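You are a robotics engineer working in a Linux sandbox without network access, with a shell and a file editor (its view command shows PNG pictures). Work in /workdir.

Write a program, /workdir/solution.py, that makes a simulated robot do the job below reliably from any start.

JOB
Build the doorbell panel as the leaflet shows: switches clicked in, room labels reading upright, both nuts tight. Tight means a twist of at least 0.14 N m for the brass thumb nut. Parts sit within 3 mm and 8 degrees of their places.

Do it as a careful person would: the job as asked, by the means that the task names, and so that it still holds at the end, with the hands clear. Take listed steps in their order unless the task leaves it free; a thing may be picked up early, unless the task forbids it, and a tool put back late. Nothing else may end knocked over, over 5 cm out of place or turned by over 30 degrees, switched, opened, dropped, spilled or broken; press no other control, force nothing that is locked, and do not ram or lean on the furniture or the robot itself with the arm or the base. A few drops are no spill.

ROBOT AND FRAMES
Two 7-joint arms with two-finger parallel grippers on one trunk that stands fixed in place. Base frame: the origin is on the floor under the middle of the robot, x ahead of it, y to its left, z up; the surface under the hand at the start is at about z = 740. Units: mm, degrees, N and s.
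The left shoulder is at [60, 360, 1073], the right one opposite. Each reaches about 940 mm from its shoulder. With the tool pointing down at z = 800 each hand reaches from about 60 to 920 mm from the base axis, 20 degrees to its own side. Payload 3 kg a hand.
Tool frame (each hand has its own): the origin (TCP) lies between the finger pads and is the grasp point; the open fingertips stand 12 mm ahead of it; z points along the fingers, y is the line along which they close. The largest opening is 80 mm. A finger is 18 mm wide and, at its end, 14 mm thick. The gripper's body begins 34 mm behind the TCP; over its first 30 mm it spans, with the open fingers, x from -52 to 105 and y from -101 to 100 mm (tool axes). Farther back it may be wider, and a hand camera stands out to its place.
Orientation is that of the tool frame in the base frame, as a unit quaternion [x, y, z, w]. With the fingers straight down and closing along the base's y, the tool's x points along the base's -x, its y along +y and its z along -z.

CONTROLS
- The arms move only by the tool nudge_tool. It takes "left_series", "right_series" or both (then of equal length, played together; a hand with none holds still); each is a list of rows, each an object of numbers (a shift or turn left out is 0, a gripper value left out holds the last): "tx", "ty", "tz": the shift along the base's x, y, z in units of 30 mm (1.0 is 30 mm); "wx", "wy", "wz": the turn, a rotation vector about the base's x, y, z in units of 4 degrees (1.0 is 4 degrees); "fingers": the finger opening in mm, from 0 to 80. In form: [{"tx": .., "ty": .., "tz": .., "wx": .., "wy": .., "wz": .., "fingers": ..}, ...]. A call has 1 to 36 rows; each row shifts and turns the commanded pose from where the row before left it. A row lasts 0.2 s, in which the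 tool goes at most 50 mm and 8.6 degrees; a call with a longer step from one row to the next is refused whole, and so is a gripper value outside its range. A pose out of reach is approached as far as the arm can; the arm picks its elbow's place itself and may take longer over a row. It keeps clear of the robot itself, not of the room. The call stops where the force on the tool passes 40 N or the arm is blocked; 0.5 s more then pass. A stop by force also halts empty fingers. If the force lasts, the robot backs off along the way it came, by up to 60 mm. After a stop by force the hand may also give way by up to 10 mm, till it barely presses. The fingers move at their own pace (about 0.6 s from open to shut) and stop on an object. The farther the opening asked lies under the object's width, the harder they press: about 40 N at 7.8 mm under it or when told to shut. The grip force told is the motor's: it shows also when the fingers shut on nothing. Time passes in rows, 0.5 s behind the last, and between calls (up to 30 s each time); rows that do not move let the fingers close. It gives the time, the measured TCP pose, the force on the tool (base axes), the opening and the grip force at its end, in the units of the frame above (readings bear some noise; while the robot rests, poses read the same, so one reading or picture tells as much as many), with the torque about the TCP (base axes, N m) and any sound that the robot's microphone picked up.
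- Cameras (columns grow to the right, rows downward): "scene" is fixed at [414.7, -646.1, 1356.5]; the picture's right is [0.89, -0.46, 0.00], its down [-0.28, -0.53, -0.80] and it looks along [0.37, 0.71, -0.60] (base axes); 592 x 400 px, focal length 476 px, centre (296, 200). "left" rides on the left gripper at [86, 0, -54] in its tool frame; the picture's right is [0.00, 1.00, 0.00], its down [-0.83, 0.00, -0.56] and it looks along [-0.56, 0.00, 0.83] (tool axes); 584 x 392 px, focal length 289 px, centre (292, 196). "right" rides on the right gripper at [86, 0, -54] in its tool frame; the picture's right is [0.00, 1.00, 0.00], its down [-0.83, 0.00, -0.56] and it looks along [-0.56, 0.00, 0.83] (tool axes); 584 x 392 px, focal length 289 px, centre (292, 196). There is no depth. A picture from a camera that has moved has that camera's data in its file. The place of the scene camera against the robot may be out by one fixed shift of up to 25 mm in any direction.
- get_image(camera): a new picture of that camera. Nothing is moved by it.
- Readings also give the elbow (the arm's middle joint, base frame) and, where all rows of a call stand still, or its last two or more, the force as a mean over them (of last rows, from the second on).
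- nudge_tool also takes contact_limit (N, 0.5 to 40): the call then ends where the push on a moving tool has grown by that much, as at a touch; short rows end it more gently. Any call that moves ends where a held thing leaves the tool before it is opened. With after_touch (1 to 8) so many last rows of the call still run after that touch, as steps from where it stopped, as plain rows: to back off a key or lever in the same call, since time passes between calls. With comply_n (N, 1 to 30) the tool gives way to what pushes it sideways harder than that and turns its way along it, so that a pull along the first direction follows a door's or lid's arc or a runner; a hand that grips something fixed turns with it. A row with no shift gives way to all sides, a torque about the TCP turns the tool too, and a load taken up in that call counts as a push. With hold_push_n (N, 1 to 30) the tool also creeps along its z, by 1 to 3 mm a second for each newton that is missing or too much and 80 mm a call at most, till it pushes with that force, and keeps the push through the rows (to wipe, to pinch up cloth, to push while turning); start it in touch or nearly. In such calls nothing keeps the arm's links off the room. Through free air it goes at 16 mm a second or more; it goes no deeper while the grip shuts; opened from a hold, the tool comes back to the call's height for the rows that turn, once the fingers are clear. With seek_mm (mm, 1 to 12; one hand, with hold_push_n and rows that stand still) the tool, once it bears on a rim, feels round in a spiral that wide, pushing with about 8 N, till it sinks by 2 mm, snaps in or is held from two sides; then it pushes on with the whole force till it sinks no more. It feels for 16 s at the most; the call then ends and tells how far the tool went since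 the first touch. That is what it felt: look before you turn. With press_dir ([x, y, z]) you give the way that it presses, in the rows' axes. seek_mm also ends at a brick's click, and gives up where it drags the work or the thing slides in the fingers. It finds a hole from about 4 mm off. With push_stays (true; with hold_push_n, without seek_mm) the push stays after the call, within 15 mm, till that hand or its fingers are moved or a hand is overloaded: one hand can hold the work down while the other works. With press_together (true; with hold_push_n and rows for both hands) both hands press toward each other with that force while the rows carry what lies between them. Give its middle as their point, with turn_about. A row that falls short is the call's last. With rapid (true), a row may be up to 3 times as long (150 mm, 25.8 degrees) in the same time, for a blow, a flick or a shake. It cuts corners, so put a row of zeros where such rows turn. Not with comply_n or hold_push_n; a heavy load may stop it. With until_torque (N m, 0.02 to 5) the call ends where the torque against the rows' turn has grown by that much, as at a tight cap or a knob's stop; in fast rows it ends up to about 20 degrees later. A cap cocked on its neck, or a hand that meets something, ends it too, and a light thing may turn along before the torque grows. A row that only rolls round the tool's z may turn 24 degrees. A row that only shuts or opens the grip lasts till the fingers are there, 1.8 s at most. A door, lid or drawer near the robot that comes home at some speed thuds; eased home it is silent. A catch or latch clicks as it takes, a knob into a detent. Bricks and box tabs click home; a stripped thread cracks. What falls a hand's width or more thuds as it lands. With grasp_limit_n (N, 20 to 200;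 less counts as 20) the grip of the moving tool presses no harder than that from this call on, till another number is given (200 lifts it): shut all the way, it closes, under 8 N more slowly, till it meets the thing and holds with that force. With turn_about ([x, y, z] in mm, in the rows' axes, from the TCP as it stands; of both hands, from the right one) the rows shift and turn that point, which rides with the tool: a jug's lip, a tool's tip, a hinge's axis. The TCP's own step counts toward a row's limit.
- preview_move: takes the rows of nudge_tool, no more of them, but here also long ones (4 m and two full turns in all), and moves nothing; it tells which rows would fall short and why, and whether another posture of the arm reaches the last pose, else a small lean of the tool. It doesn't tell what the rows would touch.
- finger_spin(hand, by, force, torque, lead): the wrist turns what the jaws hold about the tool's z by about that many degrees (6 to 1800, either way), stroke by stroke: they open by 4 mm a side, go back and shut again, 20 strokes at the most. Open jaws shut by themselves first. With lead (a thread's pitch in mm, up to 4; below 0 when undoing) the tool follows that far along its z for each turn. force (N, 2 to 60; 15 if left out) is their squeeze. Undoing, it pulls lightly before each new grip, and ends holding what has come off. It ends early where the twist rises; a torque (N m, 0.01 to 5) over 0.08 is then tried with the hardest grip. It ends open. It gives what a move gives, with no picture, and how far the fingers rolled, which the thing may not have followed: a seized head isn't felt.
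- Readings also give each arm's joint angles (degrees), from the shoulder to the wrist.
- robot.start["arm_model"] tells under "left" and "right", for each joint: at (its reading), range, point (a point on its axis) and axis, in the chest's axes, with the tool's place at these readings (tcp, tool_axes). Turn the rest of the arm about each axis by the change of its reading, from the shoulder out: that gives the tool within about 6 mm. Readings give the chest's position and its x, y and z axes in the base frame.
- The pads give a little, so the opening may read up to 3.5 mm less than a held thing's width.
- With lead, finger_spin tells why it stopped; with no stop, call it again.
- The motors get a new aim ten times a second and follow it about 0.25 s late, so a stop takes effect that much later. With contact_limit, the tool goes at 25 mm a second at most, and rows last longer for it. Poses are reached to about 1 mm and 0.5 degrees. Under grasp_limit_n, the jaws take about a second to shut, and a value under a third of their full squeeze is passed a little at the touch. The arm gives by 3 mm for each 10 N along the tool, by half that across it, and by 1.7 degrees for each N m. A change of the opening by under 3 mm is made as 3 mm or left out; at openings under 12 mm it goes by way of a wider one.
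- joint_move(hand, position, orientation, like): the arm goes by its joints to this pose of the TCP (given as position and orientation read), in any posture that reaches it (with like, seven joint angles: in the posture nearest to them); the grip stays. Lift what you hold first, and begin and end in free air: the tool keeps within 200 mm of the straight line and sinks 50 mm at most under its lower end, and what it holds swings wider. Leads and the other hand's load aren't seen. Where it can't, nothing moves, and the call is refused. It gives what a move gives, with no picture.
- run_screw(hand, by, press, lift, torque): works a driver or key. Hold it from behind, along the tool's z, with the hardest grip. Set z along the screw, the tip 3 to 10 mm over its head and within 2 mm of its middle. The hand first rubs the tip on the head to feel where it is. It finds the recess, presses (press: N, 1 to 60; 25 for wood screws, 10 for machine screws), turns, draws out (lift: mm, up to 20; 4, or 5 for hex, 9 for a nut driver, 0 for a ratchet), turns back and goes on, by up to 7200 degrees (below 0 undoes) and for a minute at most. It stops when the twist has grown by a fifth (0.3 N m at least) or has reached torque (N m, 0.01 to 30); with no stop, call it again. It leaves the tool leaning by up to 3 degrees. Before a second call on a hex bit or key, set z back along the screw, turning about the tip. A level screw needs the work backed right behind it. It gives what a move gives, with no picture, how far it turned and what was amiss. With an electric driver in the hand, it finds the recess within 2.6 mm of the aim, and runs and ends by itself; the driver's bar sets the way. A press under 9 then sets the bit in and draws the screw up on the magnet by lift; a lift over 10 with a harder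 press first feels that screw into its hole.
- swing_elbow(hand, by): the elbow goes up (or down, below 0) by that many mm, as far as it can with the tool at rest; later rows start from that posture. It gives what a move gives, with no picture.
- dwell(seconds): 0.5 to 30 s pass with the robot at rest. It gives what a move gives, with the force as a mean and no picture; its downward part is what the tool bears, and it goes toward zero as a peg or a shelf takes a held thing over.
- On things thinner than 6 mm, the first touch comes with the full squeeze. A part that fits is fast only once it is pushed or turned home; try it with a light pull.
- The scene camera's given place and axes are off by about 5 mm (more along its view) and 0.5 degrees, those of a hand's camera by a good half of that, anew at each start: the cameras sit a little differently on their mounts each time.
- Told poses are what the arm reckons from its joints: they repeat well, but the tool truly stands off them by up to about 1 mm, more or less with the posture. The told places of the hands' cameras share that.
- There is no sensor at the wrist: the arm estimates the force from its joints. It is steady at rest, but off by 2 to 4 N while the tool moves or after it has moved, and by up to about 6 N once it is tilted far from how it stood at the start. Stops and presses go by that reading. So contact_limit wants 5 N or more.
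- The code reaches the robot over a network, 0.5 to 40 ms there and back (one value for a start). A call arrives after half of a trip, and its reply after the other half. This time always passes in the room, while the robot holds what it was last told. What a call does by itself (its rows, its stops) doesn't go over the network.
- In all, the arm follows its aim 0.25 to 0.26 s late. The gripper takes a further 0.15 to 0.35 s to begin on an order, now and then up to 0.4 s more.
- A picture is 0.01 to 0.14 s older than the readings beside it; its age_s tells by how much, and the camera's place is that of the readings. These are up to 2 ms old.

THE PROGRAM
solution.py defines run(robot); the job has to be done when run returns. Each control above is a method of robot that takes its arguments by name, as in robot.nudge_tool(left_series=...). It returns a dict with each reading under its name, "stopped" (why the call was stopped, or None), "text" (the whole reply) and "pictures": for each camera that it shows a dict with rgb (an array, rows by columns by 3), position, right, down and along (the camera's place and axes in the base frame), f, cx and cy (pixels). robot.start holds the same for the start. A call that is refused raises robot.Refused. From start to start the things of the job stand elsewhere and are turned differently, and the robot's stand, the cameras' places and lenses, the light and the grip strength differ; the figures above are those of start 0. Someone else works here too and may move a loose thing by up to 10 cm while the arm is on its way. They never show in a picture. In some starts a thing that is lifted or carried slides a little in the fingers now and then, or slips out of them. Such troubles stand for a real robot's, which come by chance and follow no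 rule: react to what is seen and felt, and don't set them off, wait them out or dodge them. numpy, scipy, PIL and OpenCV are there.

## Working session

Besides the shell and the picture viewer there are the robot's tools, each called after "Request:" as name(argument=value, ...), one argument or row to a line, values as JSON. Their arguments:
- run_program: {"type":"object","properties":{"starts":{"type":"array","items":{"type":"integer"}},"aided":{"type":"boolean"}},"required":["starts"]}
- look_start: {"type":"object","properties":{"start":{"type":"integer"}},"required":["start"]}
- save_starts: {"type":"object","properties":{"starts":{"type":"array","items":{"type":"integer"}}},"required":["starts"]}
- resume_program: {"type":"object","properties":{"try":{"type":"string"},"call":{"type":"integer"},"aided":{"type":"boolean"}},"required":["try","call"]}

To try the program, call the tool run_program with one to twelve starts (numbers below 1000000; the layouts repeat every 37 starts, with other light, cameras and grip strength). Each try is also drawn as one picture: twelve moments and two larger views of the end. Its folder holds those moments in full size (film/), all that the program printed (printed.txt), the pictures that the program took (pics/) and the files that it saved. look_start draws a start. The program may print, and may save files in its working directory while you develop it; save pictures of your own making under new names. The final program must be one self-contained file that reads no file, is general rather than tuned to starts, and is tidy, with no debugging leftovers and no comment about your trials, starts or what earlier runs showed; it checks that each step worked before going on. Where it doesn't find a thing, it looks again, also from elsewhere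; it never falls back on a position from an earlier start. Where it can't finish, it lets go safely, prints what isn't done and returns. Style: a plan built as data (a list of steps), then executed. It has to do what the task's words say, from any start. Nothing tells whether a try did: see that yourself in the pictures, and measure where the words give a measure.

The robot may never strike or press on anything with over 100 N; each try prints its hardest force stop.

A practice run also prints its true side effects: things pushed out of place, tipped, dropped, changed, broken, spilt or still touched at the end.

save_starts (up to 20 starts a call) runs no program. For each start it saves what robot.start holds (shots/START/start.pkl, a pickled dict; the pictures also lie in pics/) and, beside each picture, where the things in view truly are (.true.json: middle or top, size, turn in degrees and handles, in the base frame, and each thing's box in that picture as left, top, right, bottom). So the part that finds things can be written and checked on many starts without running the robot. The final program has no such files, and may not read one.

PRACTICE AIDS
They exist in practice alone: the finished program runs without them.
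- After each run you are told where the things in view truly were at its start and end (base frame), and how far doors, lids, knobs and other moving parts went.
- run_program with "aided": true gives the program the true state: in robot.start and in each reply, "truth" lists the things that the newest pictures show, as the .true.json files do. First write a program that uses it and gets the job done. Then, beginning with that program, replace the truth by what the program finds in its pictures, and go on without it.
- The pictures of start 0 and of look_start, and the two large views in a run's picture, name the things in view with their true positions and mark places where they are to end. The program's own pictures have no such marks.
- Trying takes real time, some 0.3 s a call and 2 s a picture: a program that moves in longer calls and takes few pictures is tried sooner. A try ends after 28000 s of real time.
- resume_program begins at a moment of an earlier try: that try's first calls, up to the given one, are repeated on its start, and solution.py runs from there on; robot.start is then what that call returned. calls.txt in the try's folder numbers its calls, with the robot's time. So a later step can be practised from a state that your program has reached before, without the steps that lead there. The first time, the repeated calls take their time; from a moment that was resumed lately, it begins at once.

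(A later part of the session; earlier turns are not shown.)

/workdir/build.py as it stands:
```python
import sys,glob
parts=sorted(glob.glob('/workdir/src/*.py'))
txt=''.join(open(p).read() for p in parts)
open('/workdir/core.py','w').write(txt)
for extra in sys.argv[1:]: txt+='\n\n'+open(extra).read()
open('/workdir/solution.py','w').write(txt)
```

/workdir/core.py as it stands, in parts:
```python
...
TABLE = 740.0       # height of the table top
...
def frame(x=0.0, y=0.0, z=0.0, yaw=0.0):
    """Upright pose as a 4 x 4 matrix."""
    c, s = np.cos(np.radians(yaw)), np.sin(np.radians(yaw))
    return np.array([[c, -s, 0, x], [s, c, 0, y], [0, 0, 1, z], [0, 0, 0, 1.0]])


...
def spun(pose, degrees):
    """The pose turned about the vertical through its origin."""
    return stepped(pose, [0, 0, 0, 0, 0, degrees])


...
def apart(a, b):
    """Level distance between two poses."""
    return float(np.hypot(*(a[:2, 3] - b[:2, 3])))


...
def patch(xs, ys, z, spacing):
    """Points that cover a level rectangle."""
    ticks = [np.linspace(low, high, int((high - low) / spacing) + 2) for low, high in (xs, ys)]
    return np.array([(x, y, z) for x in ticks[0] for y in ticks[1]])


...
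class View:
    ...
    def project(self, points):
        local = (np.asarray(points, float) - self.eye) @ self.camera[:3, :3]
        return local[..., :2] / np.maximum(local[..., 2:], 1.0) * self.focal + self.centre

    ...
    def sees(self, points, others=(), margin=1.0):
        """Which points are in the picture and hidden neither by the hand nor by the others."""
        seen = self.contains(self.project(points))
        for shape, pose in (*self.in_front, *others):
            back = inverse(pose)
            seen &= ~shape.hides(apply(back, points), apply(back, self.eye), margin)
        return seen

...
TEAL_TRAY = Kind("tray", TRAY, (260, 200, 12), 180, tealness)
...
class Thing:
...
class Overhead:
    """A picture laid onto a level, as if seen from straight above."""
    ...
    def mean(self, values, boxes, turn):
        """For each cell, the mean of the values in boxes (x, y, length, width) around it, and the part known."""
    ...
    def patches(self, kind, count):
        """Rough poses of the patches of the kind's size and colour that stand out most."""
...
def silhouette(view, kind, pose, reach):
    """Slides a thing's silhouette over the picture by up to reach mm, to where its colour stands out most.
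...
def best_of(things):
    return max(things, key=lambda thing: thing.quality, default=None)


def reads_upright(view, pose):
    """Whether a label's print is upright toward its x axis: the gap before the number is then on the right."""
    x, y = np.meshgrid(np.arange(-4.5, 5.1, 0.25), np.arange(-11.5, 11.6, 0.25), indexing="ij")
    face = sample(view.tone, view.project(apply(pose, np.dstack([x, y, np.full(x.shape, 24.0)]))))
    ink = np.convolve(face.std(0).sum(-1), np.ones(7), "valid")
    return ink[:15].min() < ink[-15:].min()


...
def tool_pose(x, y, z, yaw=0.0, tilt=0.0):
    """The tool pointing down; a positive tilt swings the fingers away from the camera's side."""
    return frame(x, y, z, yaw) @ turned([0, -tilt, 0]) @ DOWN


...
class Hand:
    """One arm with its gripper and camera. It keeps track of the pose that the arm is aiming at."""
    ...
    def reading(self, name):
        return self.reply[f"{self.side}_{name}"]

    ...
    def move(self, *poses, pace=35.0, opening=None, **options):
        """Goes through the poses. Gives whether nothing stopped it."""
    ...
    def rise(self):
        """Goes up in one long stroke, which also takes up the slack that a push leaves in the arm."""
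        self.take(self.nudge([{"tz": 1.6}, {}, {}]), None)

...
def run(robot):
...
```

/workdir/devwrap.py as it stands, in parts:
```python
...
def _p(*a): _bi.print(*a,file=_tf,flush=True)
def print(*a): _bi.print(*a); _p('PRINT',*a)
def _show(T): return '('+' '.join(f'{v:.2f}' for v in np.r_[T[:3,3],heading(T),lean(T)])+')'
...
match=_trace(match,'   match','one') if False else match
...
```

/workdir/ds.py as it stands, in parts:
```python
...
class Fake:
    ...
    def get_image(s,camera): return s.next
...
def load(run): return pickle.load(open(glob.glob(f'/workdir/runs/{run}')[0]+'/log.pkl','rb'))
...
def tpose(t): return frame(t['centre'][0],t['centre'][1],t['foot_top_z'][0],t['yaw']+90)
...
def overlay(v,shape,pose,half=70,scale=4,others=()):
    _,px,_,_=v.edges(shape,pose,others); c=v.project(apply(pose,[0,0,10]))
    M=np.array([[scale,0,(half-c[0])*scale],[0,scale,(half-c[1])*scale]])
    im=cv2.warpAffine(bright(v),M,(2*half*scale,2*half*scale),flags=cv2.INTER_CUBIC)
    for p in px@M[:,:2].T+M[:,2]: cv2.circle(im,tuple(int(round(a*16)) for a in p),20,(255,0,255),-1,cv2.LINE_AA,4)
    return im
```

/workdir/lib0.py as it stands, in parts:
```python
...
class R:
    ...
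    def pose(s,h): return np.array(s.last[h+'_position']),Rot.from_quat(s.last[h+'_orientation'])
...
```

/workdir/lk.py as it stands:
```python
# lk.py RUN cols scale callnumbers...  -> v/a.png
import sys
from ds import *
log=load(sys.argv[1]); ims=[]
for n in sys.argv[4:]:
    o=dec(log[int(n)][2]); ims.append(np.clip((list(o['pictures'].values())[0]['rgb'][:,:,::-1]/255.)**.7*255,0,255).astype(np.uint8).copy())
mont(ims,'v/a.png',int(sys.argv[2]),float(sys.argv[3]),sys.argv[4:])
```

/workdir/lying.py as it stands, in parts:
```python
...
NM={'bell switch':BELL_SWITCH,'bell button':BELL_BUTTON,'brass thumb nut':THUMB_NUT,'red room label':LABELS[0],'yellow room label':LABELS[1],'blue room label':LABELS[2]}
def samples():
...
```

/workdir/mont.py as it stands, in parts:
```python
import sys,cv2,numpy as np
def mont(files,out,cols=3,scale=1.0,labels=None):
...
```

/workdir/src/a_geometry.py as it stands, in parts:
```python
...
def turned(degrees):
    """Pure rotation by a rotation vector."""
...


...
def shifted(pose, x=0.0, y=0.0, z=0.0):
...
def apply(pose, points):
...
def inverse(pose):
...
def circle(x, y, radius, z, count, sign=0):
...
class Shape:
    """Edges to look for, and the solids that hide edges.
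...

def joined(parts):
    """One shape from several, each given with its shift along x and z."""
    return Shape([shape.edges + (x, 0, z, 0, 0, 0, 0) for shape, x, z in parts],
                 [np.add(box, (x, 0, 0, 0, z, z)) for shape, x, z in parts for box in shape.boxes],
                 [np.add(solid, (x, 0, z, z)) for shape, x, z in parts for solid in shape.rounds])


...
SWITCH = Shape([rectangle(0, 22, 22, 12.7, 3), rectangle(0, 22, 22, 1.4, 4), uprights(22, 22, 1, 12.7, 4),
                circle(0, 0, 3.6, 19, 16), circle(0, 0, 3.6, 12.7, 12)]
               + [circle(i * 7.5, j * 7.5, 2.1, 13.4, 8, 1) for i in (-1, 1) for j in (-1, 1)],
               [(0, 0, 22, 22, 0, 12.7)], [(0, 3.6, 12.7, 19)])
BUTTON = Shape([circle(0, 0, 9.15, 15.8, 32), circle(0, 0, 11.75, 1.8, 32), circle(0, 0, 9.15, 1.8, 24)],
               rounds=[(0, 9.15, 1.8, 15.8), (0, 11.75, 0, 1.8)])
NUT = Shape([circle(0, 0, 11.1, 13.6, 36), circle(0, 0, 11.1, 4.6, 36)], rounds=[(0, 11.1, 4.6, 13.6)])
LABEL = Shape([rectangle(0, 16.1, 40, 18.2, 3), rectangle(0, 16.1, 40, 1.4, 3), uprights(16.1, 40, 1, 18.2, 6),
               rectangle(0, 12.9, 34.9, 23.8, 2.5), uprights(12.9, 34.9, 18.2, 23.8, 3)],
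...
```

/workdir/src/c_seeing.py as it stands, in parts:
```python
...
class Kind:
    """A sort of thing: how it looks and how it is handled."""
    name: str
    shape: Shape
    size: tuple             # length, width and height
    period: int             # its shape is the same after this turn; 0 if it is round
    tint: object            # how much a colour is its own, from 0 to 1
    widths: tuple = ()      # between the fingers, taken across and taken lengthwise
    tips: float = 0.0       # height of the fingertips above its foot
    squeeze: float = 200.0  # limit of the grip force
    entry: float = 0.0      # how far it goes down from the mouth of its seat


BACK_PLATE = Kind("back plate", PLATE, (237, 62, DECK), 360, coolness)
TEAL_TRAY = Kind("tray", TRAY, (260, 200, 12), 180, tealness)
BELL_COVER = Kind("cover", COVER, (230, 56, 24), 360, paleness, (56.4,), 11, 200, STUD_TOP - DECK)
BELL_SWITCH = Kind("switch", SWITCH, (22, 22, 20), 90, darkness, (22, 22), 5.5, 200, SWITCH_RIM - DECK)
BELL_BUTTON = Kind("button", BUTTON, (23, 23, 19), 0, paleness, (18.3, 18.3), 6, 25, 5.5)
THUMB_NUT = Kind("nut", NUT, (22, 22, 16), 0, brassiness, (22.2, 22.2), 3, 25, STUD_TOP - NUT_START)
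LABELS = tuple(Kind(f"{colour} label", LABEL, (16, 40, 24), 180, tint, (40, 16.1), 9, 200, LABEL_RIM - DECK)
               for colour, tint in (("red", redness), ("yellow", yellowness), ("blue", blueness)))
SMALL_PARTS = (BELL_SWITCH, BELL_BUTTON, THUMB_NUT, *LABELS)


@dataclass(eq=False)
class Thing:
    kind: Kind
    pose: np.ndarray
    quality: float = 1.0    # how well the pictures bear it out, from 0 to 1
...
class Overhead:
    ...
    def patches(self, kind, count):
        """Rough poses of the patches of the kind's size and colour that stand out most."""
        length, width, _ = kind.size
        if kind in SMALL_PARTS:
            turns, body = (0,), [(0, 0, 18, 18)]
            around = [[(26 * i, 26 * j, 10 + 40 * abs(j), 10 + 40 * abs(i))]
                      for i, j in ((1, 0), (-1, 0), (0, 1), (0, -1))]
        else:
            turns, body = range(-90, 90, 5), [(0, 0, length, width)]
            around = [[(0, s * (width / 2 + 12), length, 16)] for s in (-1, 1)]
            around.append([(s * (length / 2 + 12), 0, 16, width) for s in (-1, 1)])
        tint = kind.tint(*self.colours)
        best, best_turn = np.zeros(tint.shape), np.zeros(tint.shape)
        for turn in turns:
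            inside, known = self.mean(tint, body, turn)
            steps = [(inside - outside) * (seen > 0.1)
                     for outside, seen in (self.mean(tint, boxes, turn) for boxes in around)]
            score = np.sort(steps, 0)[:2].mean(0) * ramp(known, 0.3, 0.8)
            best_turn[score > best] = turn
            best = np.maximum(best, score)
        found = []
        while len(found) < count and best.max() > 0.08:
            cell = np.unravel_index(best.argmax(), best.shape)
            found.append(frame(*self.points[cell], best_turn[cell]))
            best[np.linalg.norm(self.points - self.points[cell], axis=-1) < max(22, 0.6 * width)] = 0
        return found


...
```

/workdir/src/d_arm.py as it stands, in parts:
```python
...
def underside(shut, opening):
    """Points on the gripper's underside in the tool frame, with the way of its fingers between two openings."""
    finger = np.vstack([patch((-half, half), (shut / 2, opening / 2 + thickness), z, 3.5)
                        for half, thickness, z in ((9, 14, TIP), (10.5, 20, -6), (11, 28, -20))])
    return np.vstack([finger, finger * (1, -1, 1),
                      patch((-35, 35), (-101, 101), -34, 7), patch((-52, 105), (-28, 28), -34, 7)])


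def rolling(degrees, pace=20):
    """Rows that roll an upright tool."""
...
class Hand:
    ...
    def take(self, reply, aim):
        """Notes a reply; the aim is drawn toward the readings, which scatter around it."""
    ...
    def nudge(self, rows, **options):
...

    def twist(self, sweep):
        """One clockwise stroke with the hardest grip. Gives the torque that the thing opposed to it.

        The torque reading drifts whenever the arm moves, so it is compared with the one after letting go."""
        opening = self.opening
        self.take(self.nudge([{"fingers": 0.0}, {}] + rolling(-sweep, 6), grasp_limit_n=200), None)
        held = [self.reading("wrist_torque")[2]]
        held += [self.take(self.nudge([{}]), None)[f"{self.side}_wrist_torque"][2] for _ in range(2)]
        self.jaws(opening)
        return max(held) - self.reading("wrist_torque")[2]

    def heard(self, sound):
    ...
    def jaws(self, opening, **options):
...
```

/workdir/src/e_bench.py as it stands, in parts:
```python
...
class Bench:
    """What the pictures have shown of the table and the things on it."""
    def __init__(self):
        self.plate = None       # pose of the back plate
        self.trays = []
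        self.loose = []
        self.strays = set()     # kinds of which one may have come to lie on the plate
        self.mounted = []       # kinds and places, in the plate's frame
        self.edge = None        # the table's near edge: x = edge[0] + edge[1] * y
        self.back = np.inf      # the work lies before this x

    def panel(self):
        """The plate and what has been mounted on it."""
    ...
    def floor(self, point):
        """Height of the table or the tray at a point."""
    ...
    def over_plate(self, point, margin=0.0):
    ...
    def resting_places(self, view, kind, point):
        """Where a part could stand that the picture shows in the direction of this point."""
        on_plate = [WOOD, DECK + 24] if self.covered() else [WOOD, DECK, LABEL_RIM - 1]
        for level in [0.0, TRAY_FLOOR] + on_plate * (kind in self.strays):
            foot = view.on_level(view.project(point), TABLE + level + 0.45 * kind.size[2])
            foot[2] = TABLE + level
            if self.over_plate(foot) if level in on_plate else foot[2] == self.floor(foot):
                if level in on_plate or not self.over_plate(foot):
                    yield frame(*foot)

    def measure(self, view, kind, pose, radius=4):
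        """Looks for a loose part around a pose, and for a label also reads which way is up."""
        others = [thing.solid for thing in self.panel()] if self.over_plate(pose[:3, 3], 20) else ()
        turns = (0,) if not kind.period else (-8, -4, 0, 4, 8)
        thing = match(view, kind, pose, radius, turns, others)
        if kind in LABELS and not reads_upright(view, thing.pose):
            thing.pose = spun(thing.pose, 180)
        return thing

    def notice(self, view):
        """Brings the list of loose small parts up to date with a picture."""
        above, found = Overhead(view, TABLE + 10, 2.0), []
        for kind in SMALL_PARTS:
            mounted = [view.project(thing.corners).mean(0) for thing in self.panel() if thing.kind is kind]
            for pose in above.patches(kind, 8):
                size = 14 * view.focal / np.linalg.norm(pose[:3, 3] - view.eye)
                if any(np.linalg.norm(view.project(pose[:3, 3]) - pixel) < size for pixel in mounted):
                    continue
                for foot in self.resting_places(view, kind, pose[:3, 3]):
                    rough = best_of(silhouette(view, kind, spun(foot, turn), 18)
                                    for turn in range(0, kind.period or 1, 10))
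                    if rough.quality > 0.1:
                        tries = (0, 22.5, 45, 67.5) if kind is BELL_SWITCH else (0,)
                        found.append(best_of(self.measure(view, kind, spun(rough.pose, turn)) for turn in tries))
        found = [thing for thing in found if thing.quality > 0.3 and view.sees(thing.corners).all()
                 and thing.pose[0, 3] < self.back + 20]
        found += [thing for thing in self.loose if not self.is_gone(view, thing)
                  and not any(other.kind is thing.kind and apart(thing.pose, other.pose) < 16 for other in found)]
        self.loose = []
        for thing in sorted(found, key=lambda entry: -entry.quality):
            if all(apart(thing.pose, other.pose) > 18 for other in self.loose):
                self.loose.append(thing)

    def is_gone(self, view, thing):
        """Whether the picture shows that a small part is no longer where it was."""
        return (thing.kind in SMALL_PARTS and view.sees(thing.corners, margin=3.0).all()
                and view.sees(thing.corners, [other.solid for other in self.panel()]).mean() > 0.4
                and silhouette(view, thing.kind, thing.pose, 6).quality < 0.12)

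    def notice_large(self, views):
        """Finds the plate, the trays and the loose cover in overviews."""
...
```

View /workdir/v/a.png

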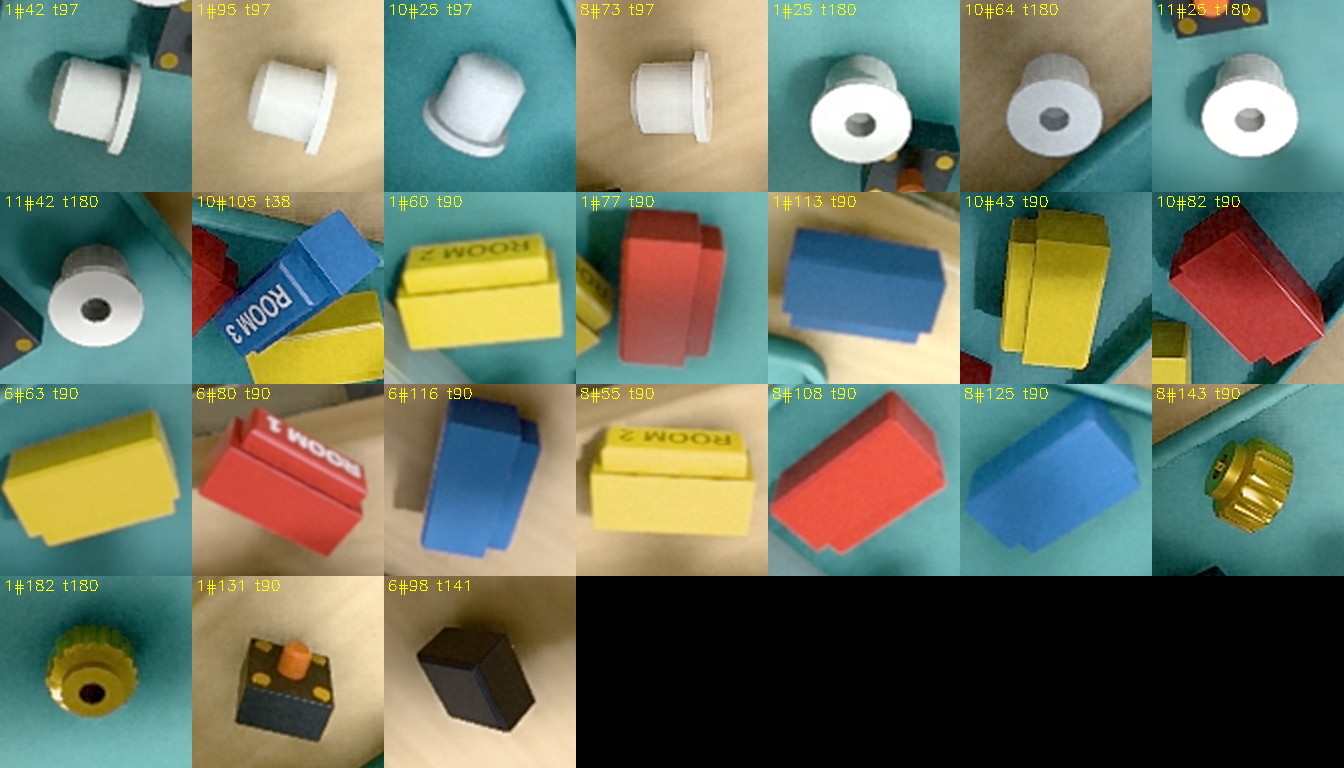

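```bash
cd /workdir && cat > exp8.py <<'E'
def _exp(robot):
    h=Hand(robot,'left'); h.move(tool_pose(660,420,860),opening=30)
    for tilt,yaw in ((0,0),(26,-90),(34,-90),(42,-90),(50,-90),(-44,0),(-52,0),(-60,0),(-68,0)):
        x=690 if tilt>=0 else 590; y=330 if tilt>0 else 400
        t=np.radians(abs(tilt)); z=740+12*np.cos(t)+9*np.sin(t)
        h.move(tool_pose(x,y,840,yaw,tilt)); h.move(tool_pose(x,y,z+(45 if abs(tilt)>30 else 12),yaw,tilt),contact_limit=8)
        h.move(tool_pose(x,y,z-3,yaw,tilt),pace=1.5,contact_limit=6)
        _p('TOUCH',tilt,_show(h.pose),'tip clearance',round(h.pose[2,3]-z,1),h.reading('joint angles')); h.rise()
        if tilt in(42,-60): robot.get_image(camera='scene')
_run=_exp
E
python3 build.py devwrap.py exp8.py
python3 - <<'E'
p='/workdir/src/a_geometry.py'; s=open(p).read()
s=s.replace('''def joined(parts):''','''class Tipped:
    """A shape that lies tipped over about its y axis, with its origin on the ground under its middle."""

    def __init__(self, shape, angle):
        self.shape, self.pose = shape, grounded(shape, turned([0, angle, 0]))
        self.hulls = [apply(self.pose, hull) for hull in shape.hulls]
        self.corners = np.vstack(self.hulls)

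    def outline(self, eye):
        edges = self.shape.outline(apply(inverse(self.pose), eye))
        return np.c_[apply(self.pose, edges[:, :3]), edges[:, 3:6] @ self.pose[:3, :3].T, edges[:, 6]]

    def hides(self, points, eye, margin=-0.08):
        back = inverse(self.pose)
        return self.shape.hides(apply(back, points), apply(back, eye), margin)


def grounded(shape, pose):
    """The pose shifted so that the shape rests on the ground, with its middle over the origin."""
    corners = apply(pose, shape.corners)
    return shifted(pose, *-(corners.min(0) + corners.max(0))[:2] / 2, -corners[:, 2].min())


def joined(parts):''')
s=s.replace('''LABEL = Shape(''','''WHOLE_BUTTON = Shape([BUTTON.edges, circle(0, 0, 11.75, 0, 32), circle(0, 0, 3.65, 0, 32, 1)],
                     rounds=[*BUTTON.rounds, (0, 4.0, 15.8, 18.5)])
WHOLE_NUT = Shape([NUT.edges, circle(0, 0, 7.3, 0, 24), circle(0, 0, 3.0, 0, 24, 1)],
                  rounds=[*NUT.rounds, (0, 7.3, 0, 4.6), (0, 5.0, 13.6, 15.6)])
LABEL = Shape(''')
open(p,'w').write(s)

p='/workdir/src/c_seeing.py'; s=open(p).read()
s=s.replace('''    entry: float = 0.0      # how far it goes down from the mouth of its seat
''','''    entry: float = 0.0      # how far it goes down from the mouth of its seat
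    tipped: float = 0.0     # how far it lies tipped over
    righted: object = None  # the kind that it becomes when tipped back onto its next side

    @property
    def small(self):
        return self.size[0] < 50


def postures(kind, shape, *falls):
    """A kind of part upright, and as it may lie after a fall: tipped by an angle, with a width and a period."""
    kinds = [kind]
    for angle, width, period in falls:
        lying = Tipped(shape, angle)
        kinds.append(replace(kind, shape=lying, size=tuple(np.ptp(lying.corners, axis=0)), period=period,
                             widths=(width, width), tips=3, tipped=angle, righted=kinds[-1]))
    return kinds
''')
s=s.replace('''SMALL_PARTS = (BELL_SWITCH, BELL_BUTTON, THUMB_NUT, *LABELS)
''','''SMALL_PARTS = {kinds[0]: kinds for kinds in (
    postures(BELL_SWITCH, SWITCH, (90, 22, 360), (141, 22, 360)),
    postures(BELL_BUTTON, WHOLE_BUTTON, (97, 18.3, 360), (180, 23.5, 0)),
    postures(THUMB_NUT, WHOLE_NUT, (90, 22.2, 360), (180, 22.2, 0)),
    *(postures(kind, LABEL, (90, 40, 360), (180, 40, 180)) for kind in LABELS))}
''')
s=s.replace("if kind in SMALL_PARTS:","if kind.small:")
open(p,'w').write(s)
E
```

```text
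(no output)
```

Request:
run_program(
  starts=[15],
  aided=true,
)

```text
start 15: the program ran to its end; ended at 98 s after 39 calls; force stops 0; side effects: none; picture: runs/024_start15/film.png
truly, at the start (base frame, mm): bell back plate middle [726.0, -92.0, 768.0], turned 86.0 degrees; bell button middle [791.0, 273.0, 749.0], turned -149.0 degrees; red room label middle [730.0, -236.0, 756.0], turned -96.0 degrees; bell button middle [745.0, 120.0, 753.0], turned 90.0 degrees; yellow room label middle [660.0, -229.0, 756.0], turned -96.0 degrees; bell button middle [745.0, 62.0, 753.0], turned 90.0 degrees; blue room label middle [800.0, -244.0, 756.0], turned -96.0 degrees; bell cover middle [721.0, -322.0, 756.0], turned -96.0 degrees; bell switch middle [763.0, 189.0, 754.0], turned -121.0 degrees; bell switch middle [670.0, 120.0, 754.0], turned -90.0 degrees; bell switch middle [670.0, 62.0, 754.0], turned -90.0 degrees; brass thumb nut middle [820.0, 160.0, 752.0], turned 90.0 degrees; brass thumb nut middle [820.0, 80.0, 752.0], turned 90.0 degrees; teal switch tray middle [745.0, 120.0, 746.0], turned -90.0 degrees; teal cover tray middle [725.0, -286.0, 746.0], turned -96.0 degrees
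truly, at the end (base frame, mm): bell back plate middle [726.0, -92.0, 768.0], turned 86.0 degrees; bell button middle [791.0, 273.0, 749.0], turned -149.0 degrees; red room label middle [730.0, -236.0, 756.0], turned -96.0 degrees; bell button middle [745.0, 120.0, 753.0], turned 90.0 degrees; yellow room label middle [660.0, -229.0, 756.0], turned -96.0 degrees; bell button middle [745.0, 62.0, 753.0], turned 90.0 degrees; blue room label middle [800.0, -244.0, 756.0], turned -96.0 degrees; bell cover middle [721.0, -322.0, 756.0], turned -96.0 degrees; bell switch middle [763.0, 189.0, 754.0], turned -121.0 degrees; bell switch middle [670.0, 120.0, 754.0], turned -90.0 degrees; bell switch middle [670.0, 62.0, 754.0], turned -90.0 degrees; brass thumb nut middle [820.0, 160.0, 752.0], turned 90.0 degrees; brass thumb nut middle [820.0, 80.0, 752.0], turned 90.0 degrees; teal switch tray middle [745.0, 120.0, 746.0], turned -90.0 degrees; teal cover tray middle [725.0, -286.0, 746.0], turned -96.0 degrees
```

```bash
cd /workdir && grep TOUCH runs/024_start15/trace.txt; python3 - <<'E'
from ds import *
log=load('024_start15'); ns=[i for i,l in enumerate(log) if l[0]=='get_image']; print(ns)
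print([(j['range']) for j in log[0][2]['arm_model']['left']['joints']] if 'joints' in log[0][2]['arm_model']['left'] else log[0][2]['arm_model']['left'])
import subprocess; subprocess.run(['python3','lk.py','024_start15','2','1.0',*map(str,ns)])
E
```

```text
TOUCH 0 (690.00 400.00 752.10 -0.11 0.00) tip clearance 0.1 [-2.8, 43.1, -0.8, 106.2, 1.0, 30.7, -4.4]
TOUCH 26 (690.50 329.50 754.80 -89.82 25.91) tip clearance 0.1 [-35.4, 52.6, 35.4, 104.9, -3.6, 33.6, -97.7]
TOUCH 34 (690.80 329.50 755.10 -89.90 33.95) tip clearance 0.1 [-40.9, 56.5, 40.0, 103.5, 0.9, 36.0, -104.2]
TOUCH 42 (690.30 330.20 767.00 -89.80 41.84) tip clearance 12.1 [-45.9, 59.4, 44.4, 102.4, 4.8, 40.1, -108.9]
TOUCH 50 (690.70 329.40 780.70 -90.18 49.58) tip clearance 26.1 [-50.0, 62.6, 48.1, 100.9, 8.0, 44.6, -112.9]
TOUCH -44 (590.90 399.80 755.00 0.06 43.79) tip clearance 0.1 [-2.7, 51.8, -0.9, 87.6, -1.8, 84.3, -2.4]
TOUCH -52 (590.20 400.10 754.50 -0.05 52.10) tip clearance 0.0 [-2.6, 58.6, -0.9, 76.9, -1.9, 96.6, -2.9]
TOUCH -60 (590.40 400.30 761.90 -0.00 59.59) tip clearance 8.1 [-2.4, 65.0, -1.2, 65.9, -2.1, 108.6, -2.9]
TOUCH -68 (591.00 400.30 771.20 0.06 67.98) tip clearance 18.4 [-2.3, 74.7, -1.3, 49.3, -2.3, 123.9, -3.5]
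[18, 35]
{'at': [11.64, 9.25, 6.27, 116.64, -1.23, 54.18, 18.55], 'range': [[-164.0, 164.0], [-99.0, 99.0], [-164.0, 164.0], [6.0, 174.0], [-164.0, 164.0], [-33.0, 179.0], [-209.0, 119.0]], 'point': [[60.0, 360.0, 0.0], [60.0, 360.0, 0.0], [109.8, 349.8, 311.9], [187.2, 324.6, 298.7], [528.7, 211.9, 140.8], [528.7, 211.9, 140.8], [612.1, 183.9, 33.7]], 'axis': [[0.0, 0.0, -1.0], [0.2018, 0.9794, 0.0], [-0.1575, 0.0324, -0.987], [0.3061, 0.9518, -0.0176], [-0.7686, 0.258, 0.5854], [0.3181, 0.9481, -0.0001], [0.0003, 0.0, 1.0]], 'slides': [False, False, False, False, False, False, False], 'tcp': [612.1, 183.9, -66.3], 'tool_axes': [[-1.0, 0.0, 0.0003], [0.0, 1.0, 0.0], [-0.0003, 0.0, -1.0]]}
```

View /workdir/v/a.png

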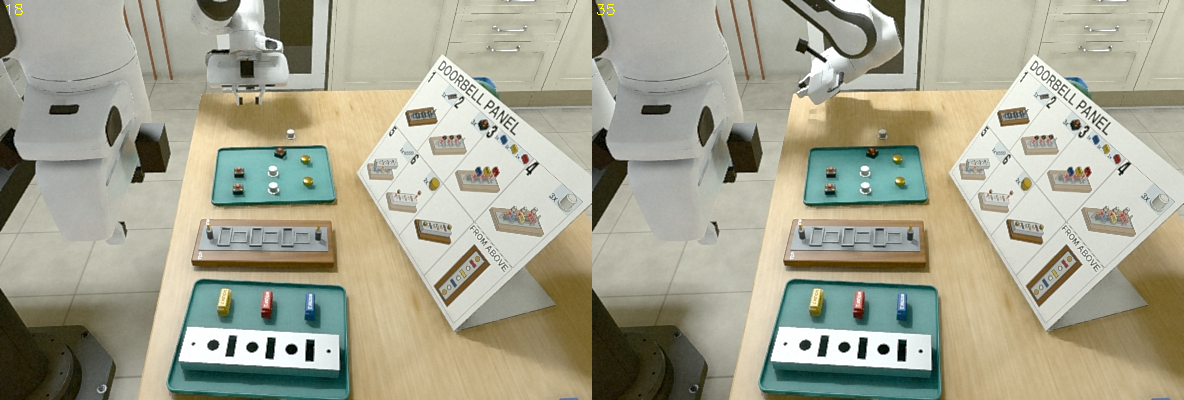

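```bash
cd /workdir && python3 - <<'E'
def sub(p,a,b,n=1):
    s=open(p).read(); assert s.count(a)>=1,(p,a); open(p,'w').write(s.replace(a,b))
d='src/d_arm.py'
sub(d,'''    return np.vstack([finger, finger * (1, -1, 1),
                      patch((-35, 35), (-101, 101), -34, 7), patch((-52, 105), (-28, 28), -34, 7)])''',
'''    body = [patch(xs, (-half, half), z, 7) for xs, half, z in (
        ((-35, 35), 101, -34), ((-45, 77), 28, -34), ((-52, 92), 28, -45), ((92, 105), 28, -56))]
    wrist = [circle(0, 0, 55, z, 24)[:, :3] for z in range(-260, -60, 30)]
    return np.vstack([finger, finger * (1, -1, 1), *body, *wrist])''')
sub(d,'''    def twist(self, sweep):
        """One clockwise stroke with the hardest grip. Gives the torque that the thing opposed to it.

        The torque reading drifts whenever the arm moves, so it is compared with the one after letting go."""
        opening = self.opening
        self.take(self.nudge([{"fingers": 0.0}, {}] + rolling(-sweep, 6), grasp_limit_n=200), None)
        held = [self.reading("wrist_torque")[2]]
        held += [self.take(self.nudge([{}]), None)[f"{self.side}_wrist_torque"][2] for _ in range(2)]
        self.jaws(opening)
        return max(held) - self.reading("wrist_torque")[2]
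''','''    def twist(self, sweep, torque):
        """One whole clockwise stroke with the hardest grip. Gives whether the twist rose to the torque."""
        opening, end = self.opening, spun(self.aim, -sweep)
        self.jaws(0, grasp_limit_n=200)
        self.take(self.nudge(rolling(-sweep, 4), until_torque=torque), None)
        felt = "torque" in (self.reply["stopped"] or "")
        self.move(end, pace=12)
        held = self.reading("wrist_torque")[2]
        self.jaws(opening)
        return felt or held - self.reading("wrist_torque")[2] >= torque
''')

e='src/e_bench.py'
s=open(e).read()
a=s.index('    def measure(self, view'); b=s.index('    def is_gone(')
s=s[:a]+'''    def measure(self, view, kind, pose, radius=4):
        """Looks for a loose part around a pose, and for a label also reads which way is up."""
        others = [thing.solid for thing in self.panel()] if self.over_plate(pose[:3, 3], 20) else ()
        turns = (0,) if not kind.period else (-8, -4, 0, 4, 8)
        thing = match(view, kind, pose, radius, turns, others)
        if kind in LABELS and not reads_upright(view, thing.pose):
            thing.pose = spun(thing.pose, 180)
        return thing

    def identify(self, view, kind, foot):
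        """The best fit of a kind of part near a point on the ground, whichever way it is turned."""
        rough = [silhouette(view, kind, spun(foot, turn), 18) for turn in range(0, kind.period or 1, 10)]
        best = best_of(rough)
        if best.quality < 0.1:
            return []
        if kind.tipped:
            poses = [thing.pose for thing in rough[::2] if thing.quality > 0.75 * best.quality]
        else:
            poses = [spun(best.pose, turn) for turn in ((0, 22.5, 45, 67.5) if kind is BELL_SWITCH else (0,))]
        return [best_of(self.measure(view, kind, pose) for pose in poses or [best.pose])]

    def notice(self, view):
        """Brings the list of loose small parts up to date with a picture."""
        above, found = Overhead(view, TABLE + 10, 2.0), []
        for kind, all_postures in SMALL_PARTS.items():
            mounted = [view.project(thing.corners).mean(0) for thing in self.panel() if thing.kind is kind]
            for pose in above.patches(kind, 8):
                size = 14 * view.focal / np.linalg.norm(pose[:3, 3] - view.eye)
                if all(np.linalg.norm(view.project(pose[:3, 3]) - pixel) > size for pixel in mounted):
                    for foot in self.resting_places(view, kind, pose[:3, 3]):
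                        for posture in all_postures if kind.name in self.strays else [kind]:
                            found += self.identify(view, posture, foot)
        found = [thing for thing in found if thing.quality > 0.3 and view.sees(thing.corners).all()
                 and thing.pose[0, 3] < self.back + 20]
        found += [thing for thing in self.loose if not self.is_gone(view, thing) and not any(
            other.kind.name == thing.kind.name and apart(thing.pose, other.pose) < 16 for other in found)]
        self.loose = []
        for thing in sorted(found, key=lambda entry: -entry.quality):
            if all(apart(thing.pose, other.pose) > 18 for other in self.loose):
                self.loose.append(thing)

'''+s[b:]
s=s.replace("thing.kind in SMALL_PARTS and","thing.kind.small and").replace("(kind in self.strays)","(kind.name in self.strays)")
s=s.replace("# kinds of which one may have come to lie on the plate","# names of parts of which one may lie tipped over, or on the plate")
open(e,'w').write(s)
E
python3 build.py devwrap.py && cat > t18.py <<'E'
from lying import *
import time,sys
S=samples(); ims=[]; bad=0
for r,i,v,x,tr in S:
    if sys.argv[1:] and not any(a in x['name'] for a in sys.argv[1:]): continue
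    B=Bench(); B.trays=[Thing(TEAL_TRAY,tpose(t)) for t in tr if 'tray' in t['name']]
    k=NM[x['name']]; c=np.array(x['centre']); foot=frame(c[0]+3,c[1]-2,B.floor(c)); t0=time.time()
    res=[(B.identify(v,p,foot) or [None])[0] for p in SMALL_PARTS[k]]
    best=best_of(t for t in res if t)
    ok=best and abs(best.kind.tipped-x['tilt'])<8; bad+=not ok
    q=sorted([t.quality if t else 0 for t in res])
    if not ok or q[-1]-q[-2]<.1 or q[-1]<.42 or np.hypot(*(best.pose[:2,3]-c[:2]))>3.5:
        print('  ' if ok else 'XX',r,i,x['name'][-12:],x['tilt'],f'z{v.tool[2,3]:.0f}',[round(t.quality,2) if t else 0 for t in res],best and (best.pose[:2,3]-c[:2]).round(1),f'{time.time()-t0:.1f}s')
    if x['tilt']>5 and v.tool[2,3]<830: ims.append(overlay(v,best.kind.shape,best.pose,48,2))
print(len(S),bad)
mont(ims,'v/a.png',8,1.0,['']*len(ims))
E
python3 t18.py
```

```text
   1 40 bell button 97 z859 [0.51, 0.54, 0.3] [ 0.8 -1. ] 0.4s
   1 58 w room label 90 z859 [0.58, 0.69, 0.66] [ 1.5 -0.1] 0.3s
XX 1 60 w room label 90 z817 [0.47, 0.69, 0.75] [-3.5  1.3] 0.3s
   1 111 e room label 90 z860 [0.4, 0.66, 0.61] [-0.4 -1.1] 0.3s
   1 129 bell switch 90 z860 [0.08, 0.6, 0.47] [ 4.4 -6.4] 0.7s
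   1 131 bell switch 90 z818 [0.1, 0.76, 0.69] [ 4.1 -6.6] 0.7s
   1 148 ss thumb nut 0 z818 [0.71, 0.62, 0.53] [ 1.5 -1. ] 0.5s
   1 180 ss thumb nut 180 z860 [0.57, 0.52, 0.63] [ 1.6 -1. ] 0.5s
   1 182 ss thumb nut 180 z818 [0.69, 0.54, 0.76] [ 1.2 -0.4] 0.5s
   10 41 w room label 90 z860 [0.48, 0.78, 0.73] [ 1.4 -0.8] 0.3s
XX 10 80 d room label 90 z859 [0.44, 0.7, 0.7] [-4.9  0.9] 0.3s
   10 82 d room label 90 z818 [0.51, 0.73, 0.69] [-0.2 -0.1] 0.3s
XX 10 103 e room label 38 z860 [0.48, 0.5, 0.53] [10.2 -2.6] 0.3s
XX 10 105 e room label 38 z818 [0.36, 0.37, 0.37] [ 6.8 -6.4] 0.4s
   10 121 ss thumb nut 0 z860 [0.62, 0.61, 0.47] [ 0.4 -0.1] 0.5s
   10 138 bell switch 0 z860 [0.77, 0.64, 0.71] [ 0.3 -0.4] 0.8s
   10 155 bell switch 0 z860 [0.62, 0.48, 0.53] [ 0.2 -0. ] 0.8s
   10 172 bell switch 0 z860 [0.77, 0.6, 0.71] [ 0.5 -0.5] 0.8s
   10 174 bell switch 0 z818 [0.64, 0.43, 0.57] [ 0.1 -0.1] 0.8s
XX 6 61 w room label 90 z859 [0.37, 0.55, 0.56] [-4.8 -0.4] 0.3s
   6 63 w room label 90 z818 [0.54, 0.57, 0.5] [ 0.1 -0.3] 0.3s
   6 116 e room label 90 z818 [0.3, 0.65, 0.55] [ 0.3 -0.7] 0.3s
   6 132 ss thumb nut 0 z859 [0.6, 0.56, 0.43] [-0.8  0.7] 0.5s
   6 149 ss thumb nut 0 z860 [0.62, 0.55, 0.43] [-0.6  1.2] 0.5s
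   6 151 ss thumb nut 0 z818 [0.57, 0.47, 0.4] [-0.3  1.1] 0.5s
   8 53 w room label 90 z860 [0.31, 0.52, 0.43] [ 0.6 -0.5] 0.3s
   8 55 w room label 90 z818 [0.35, 0.53, 0.51] [ 0.3 -0. ] 0.4s
   8 88 bell switch 0 z860 [0.73, 0.56, 0.64] [-0.1  0.2] 0.8s
XX 8 106 d room label 90 z860 [0.36, 0.59, 0.64] [-5.8 -2.1] 0.3s
   8 108 d room label 90 z818 [0.37, 0.58, 0.57] [-1.3 -0.8] 0.3s
XX 8 123 e room label 90 z860 [0.36, 0.62, 0.67] [-5.6  1.2] 0.3s
XX 8 125 e room label 90 z818 [0.27, 0.5, 0.52] [-4.7  3.6] 0.4s
XX 8 158 bell switch 0 z860 [0.3, 0.48, 0.59] [-2.4 -0.5] 0.9s
   8 177 bell switch 0 z818 [0.67, 0.51, 0.64] [-0.3  0.6] 0.9s
82 9
```

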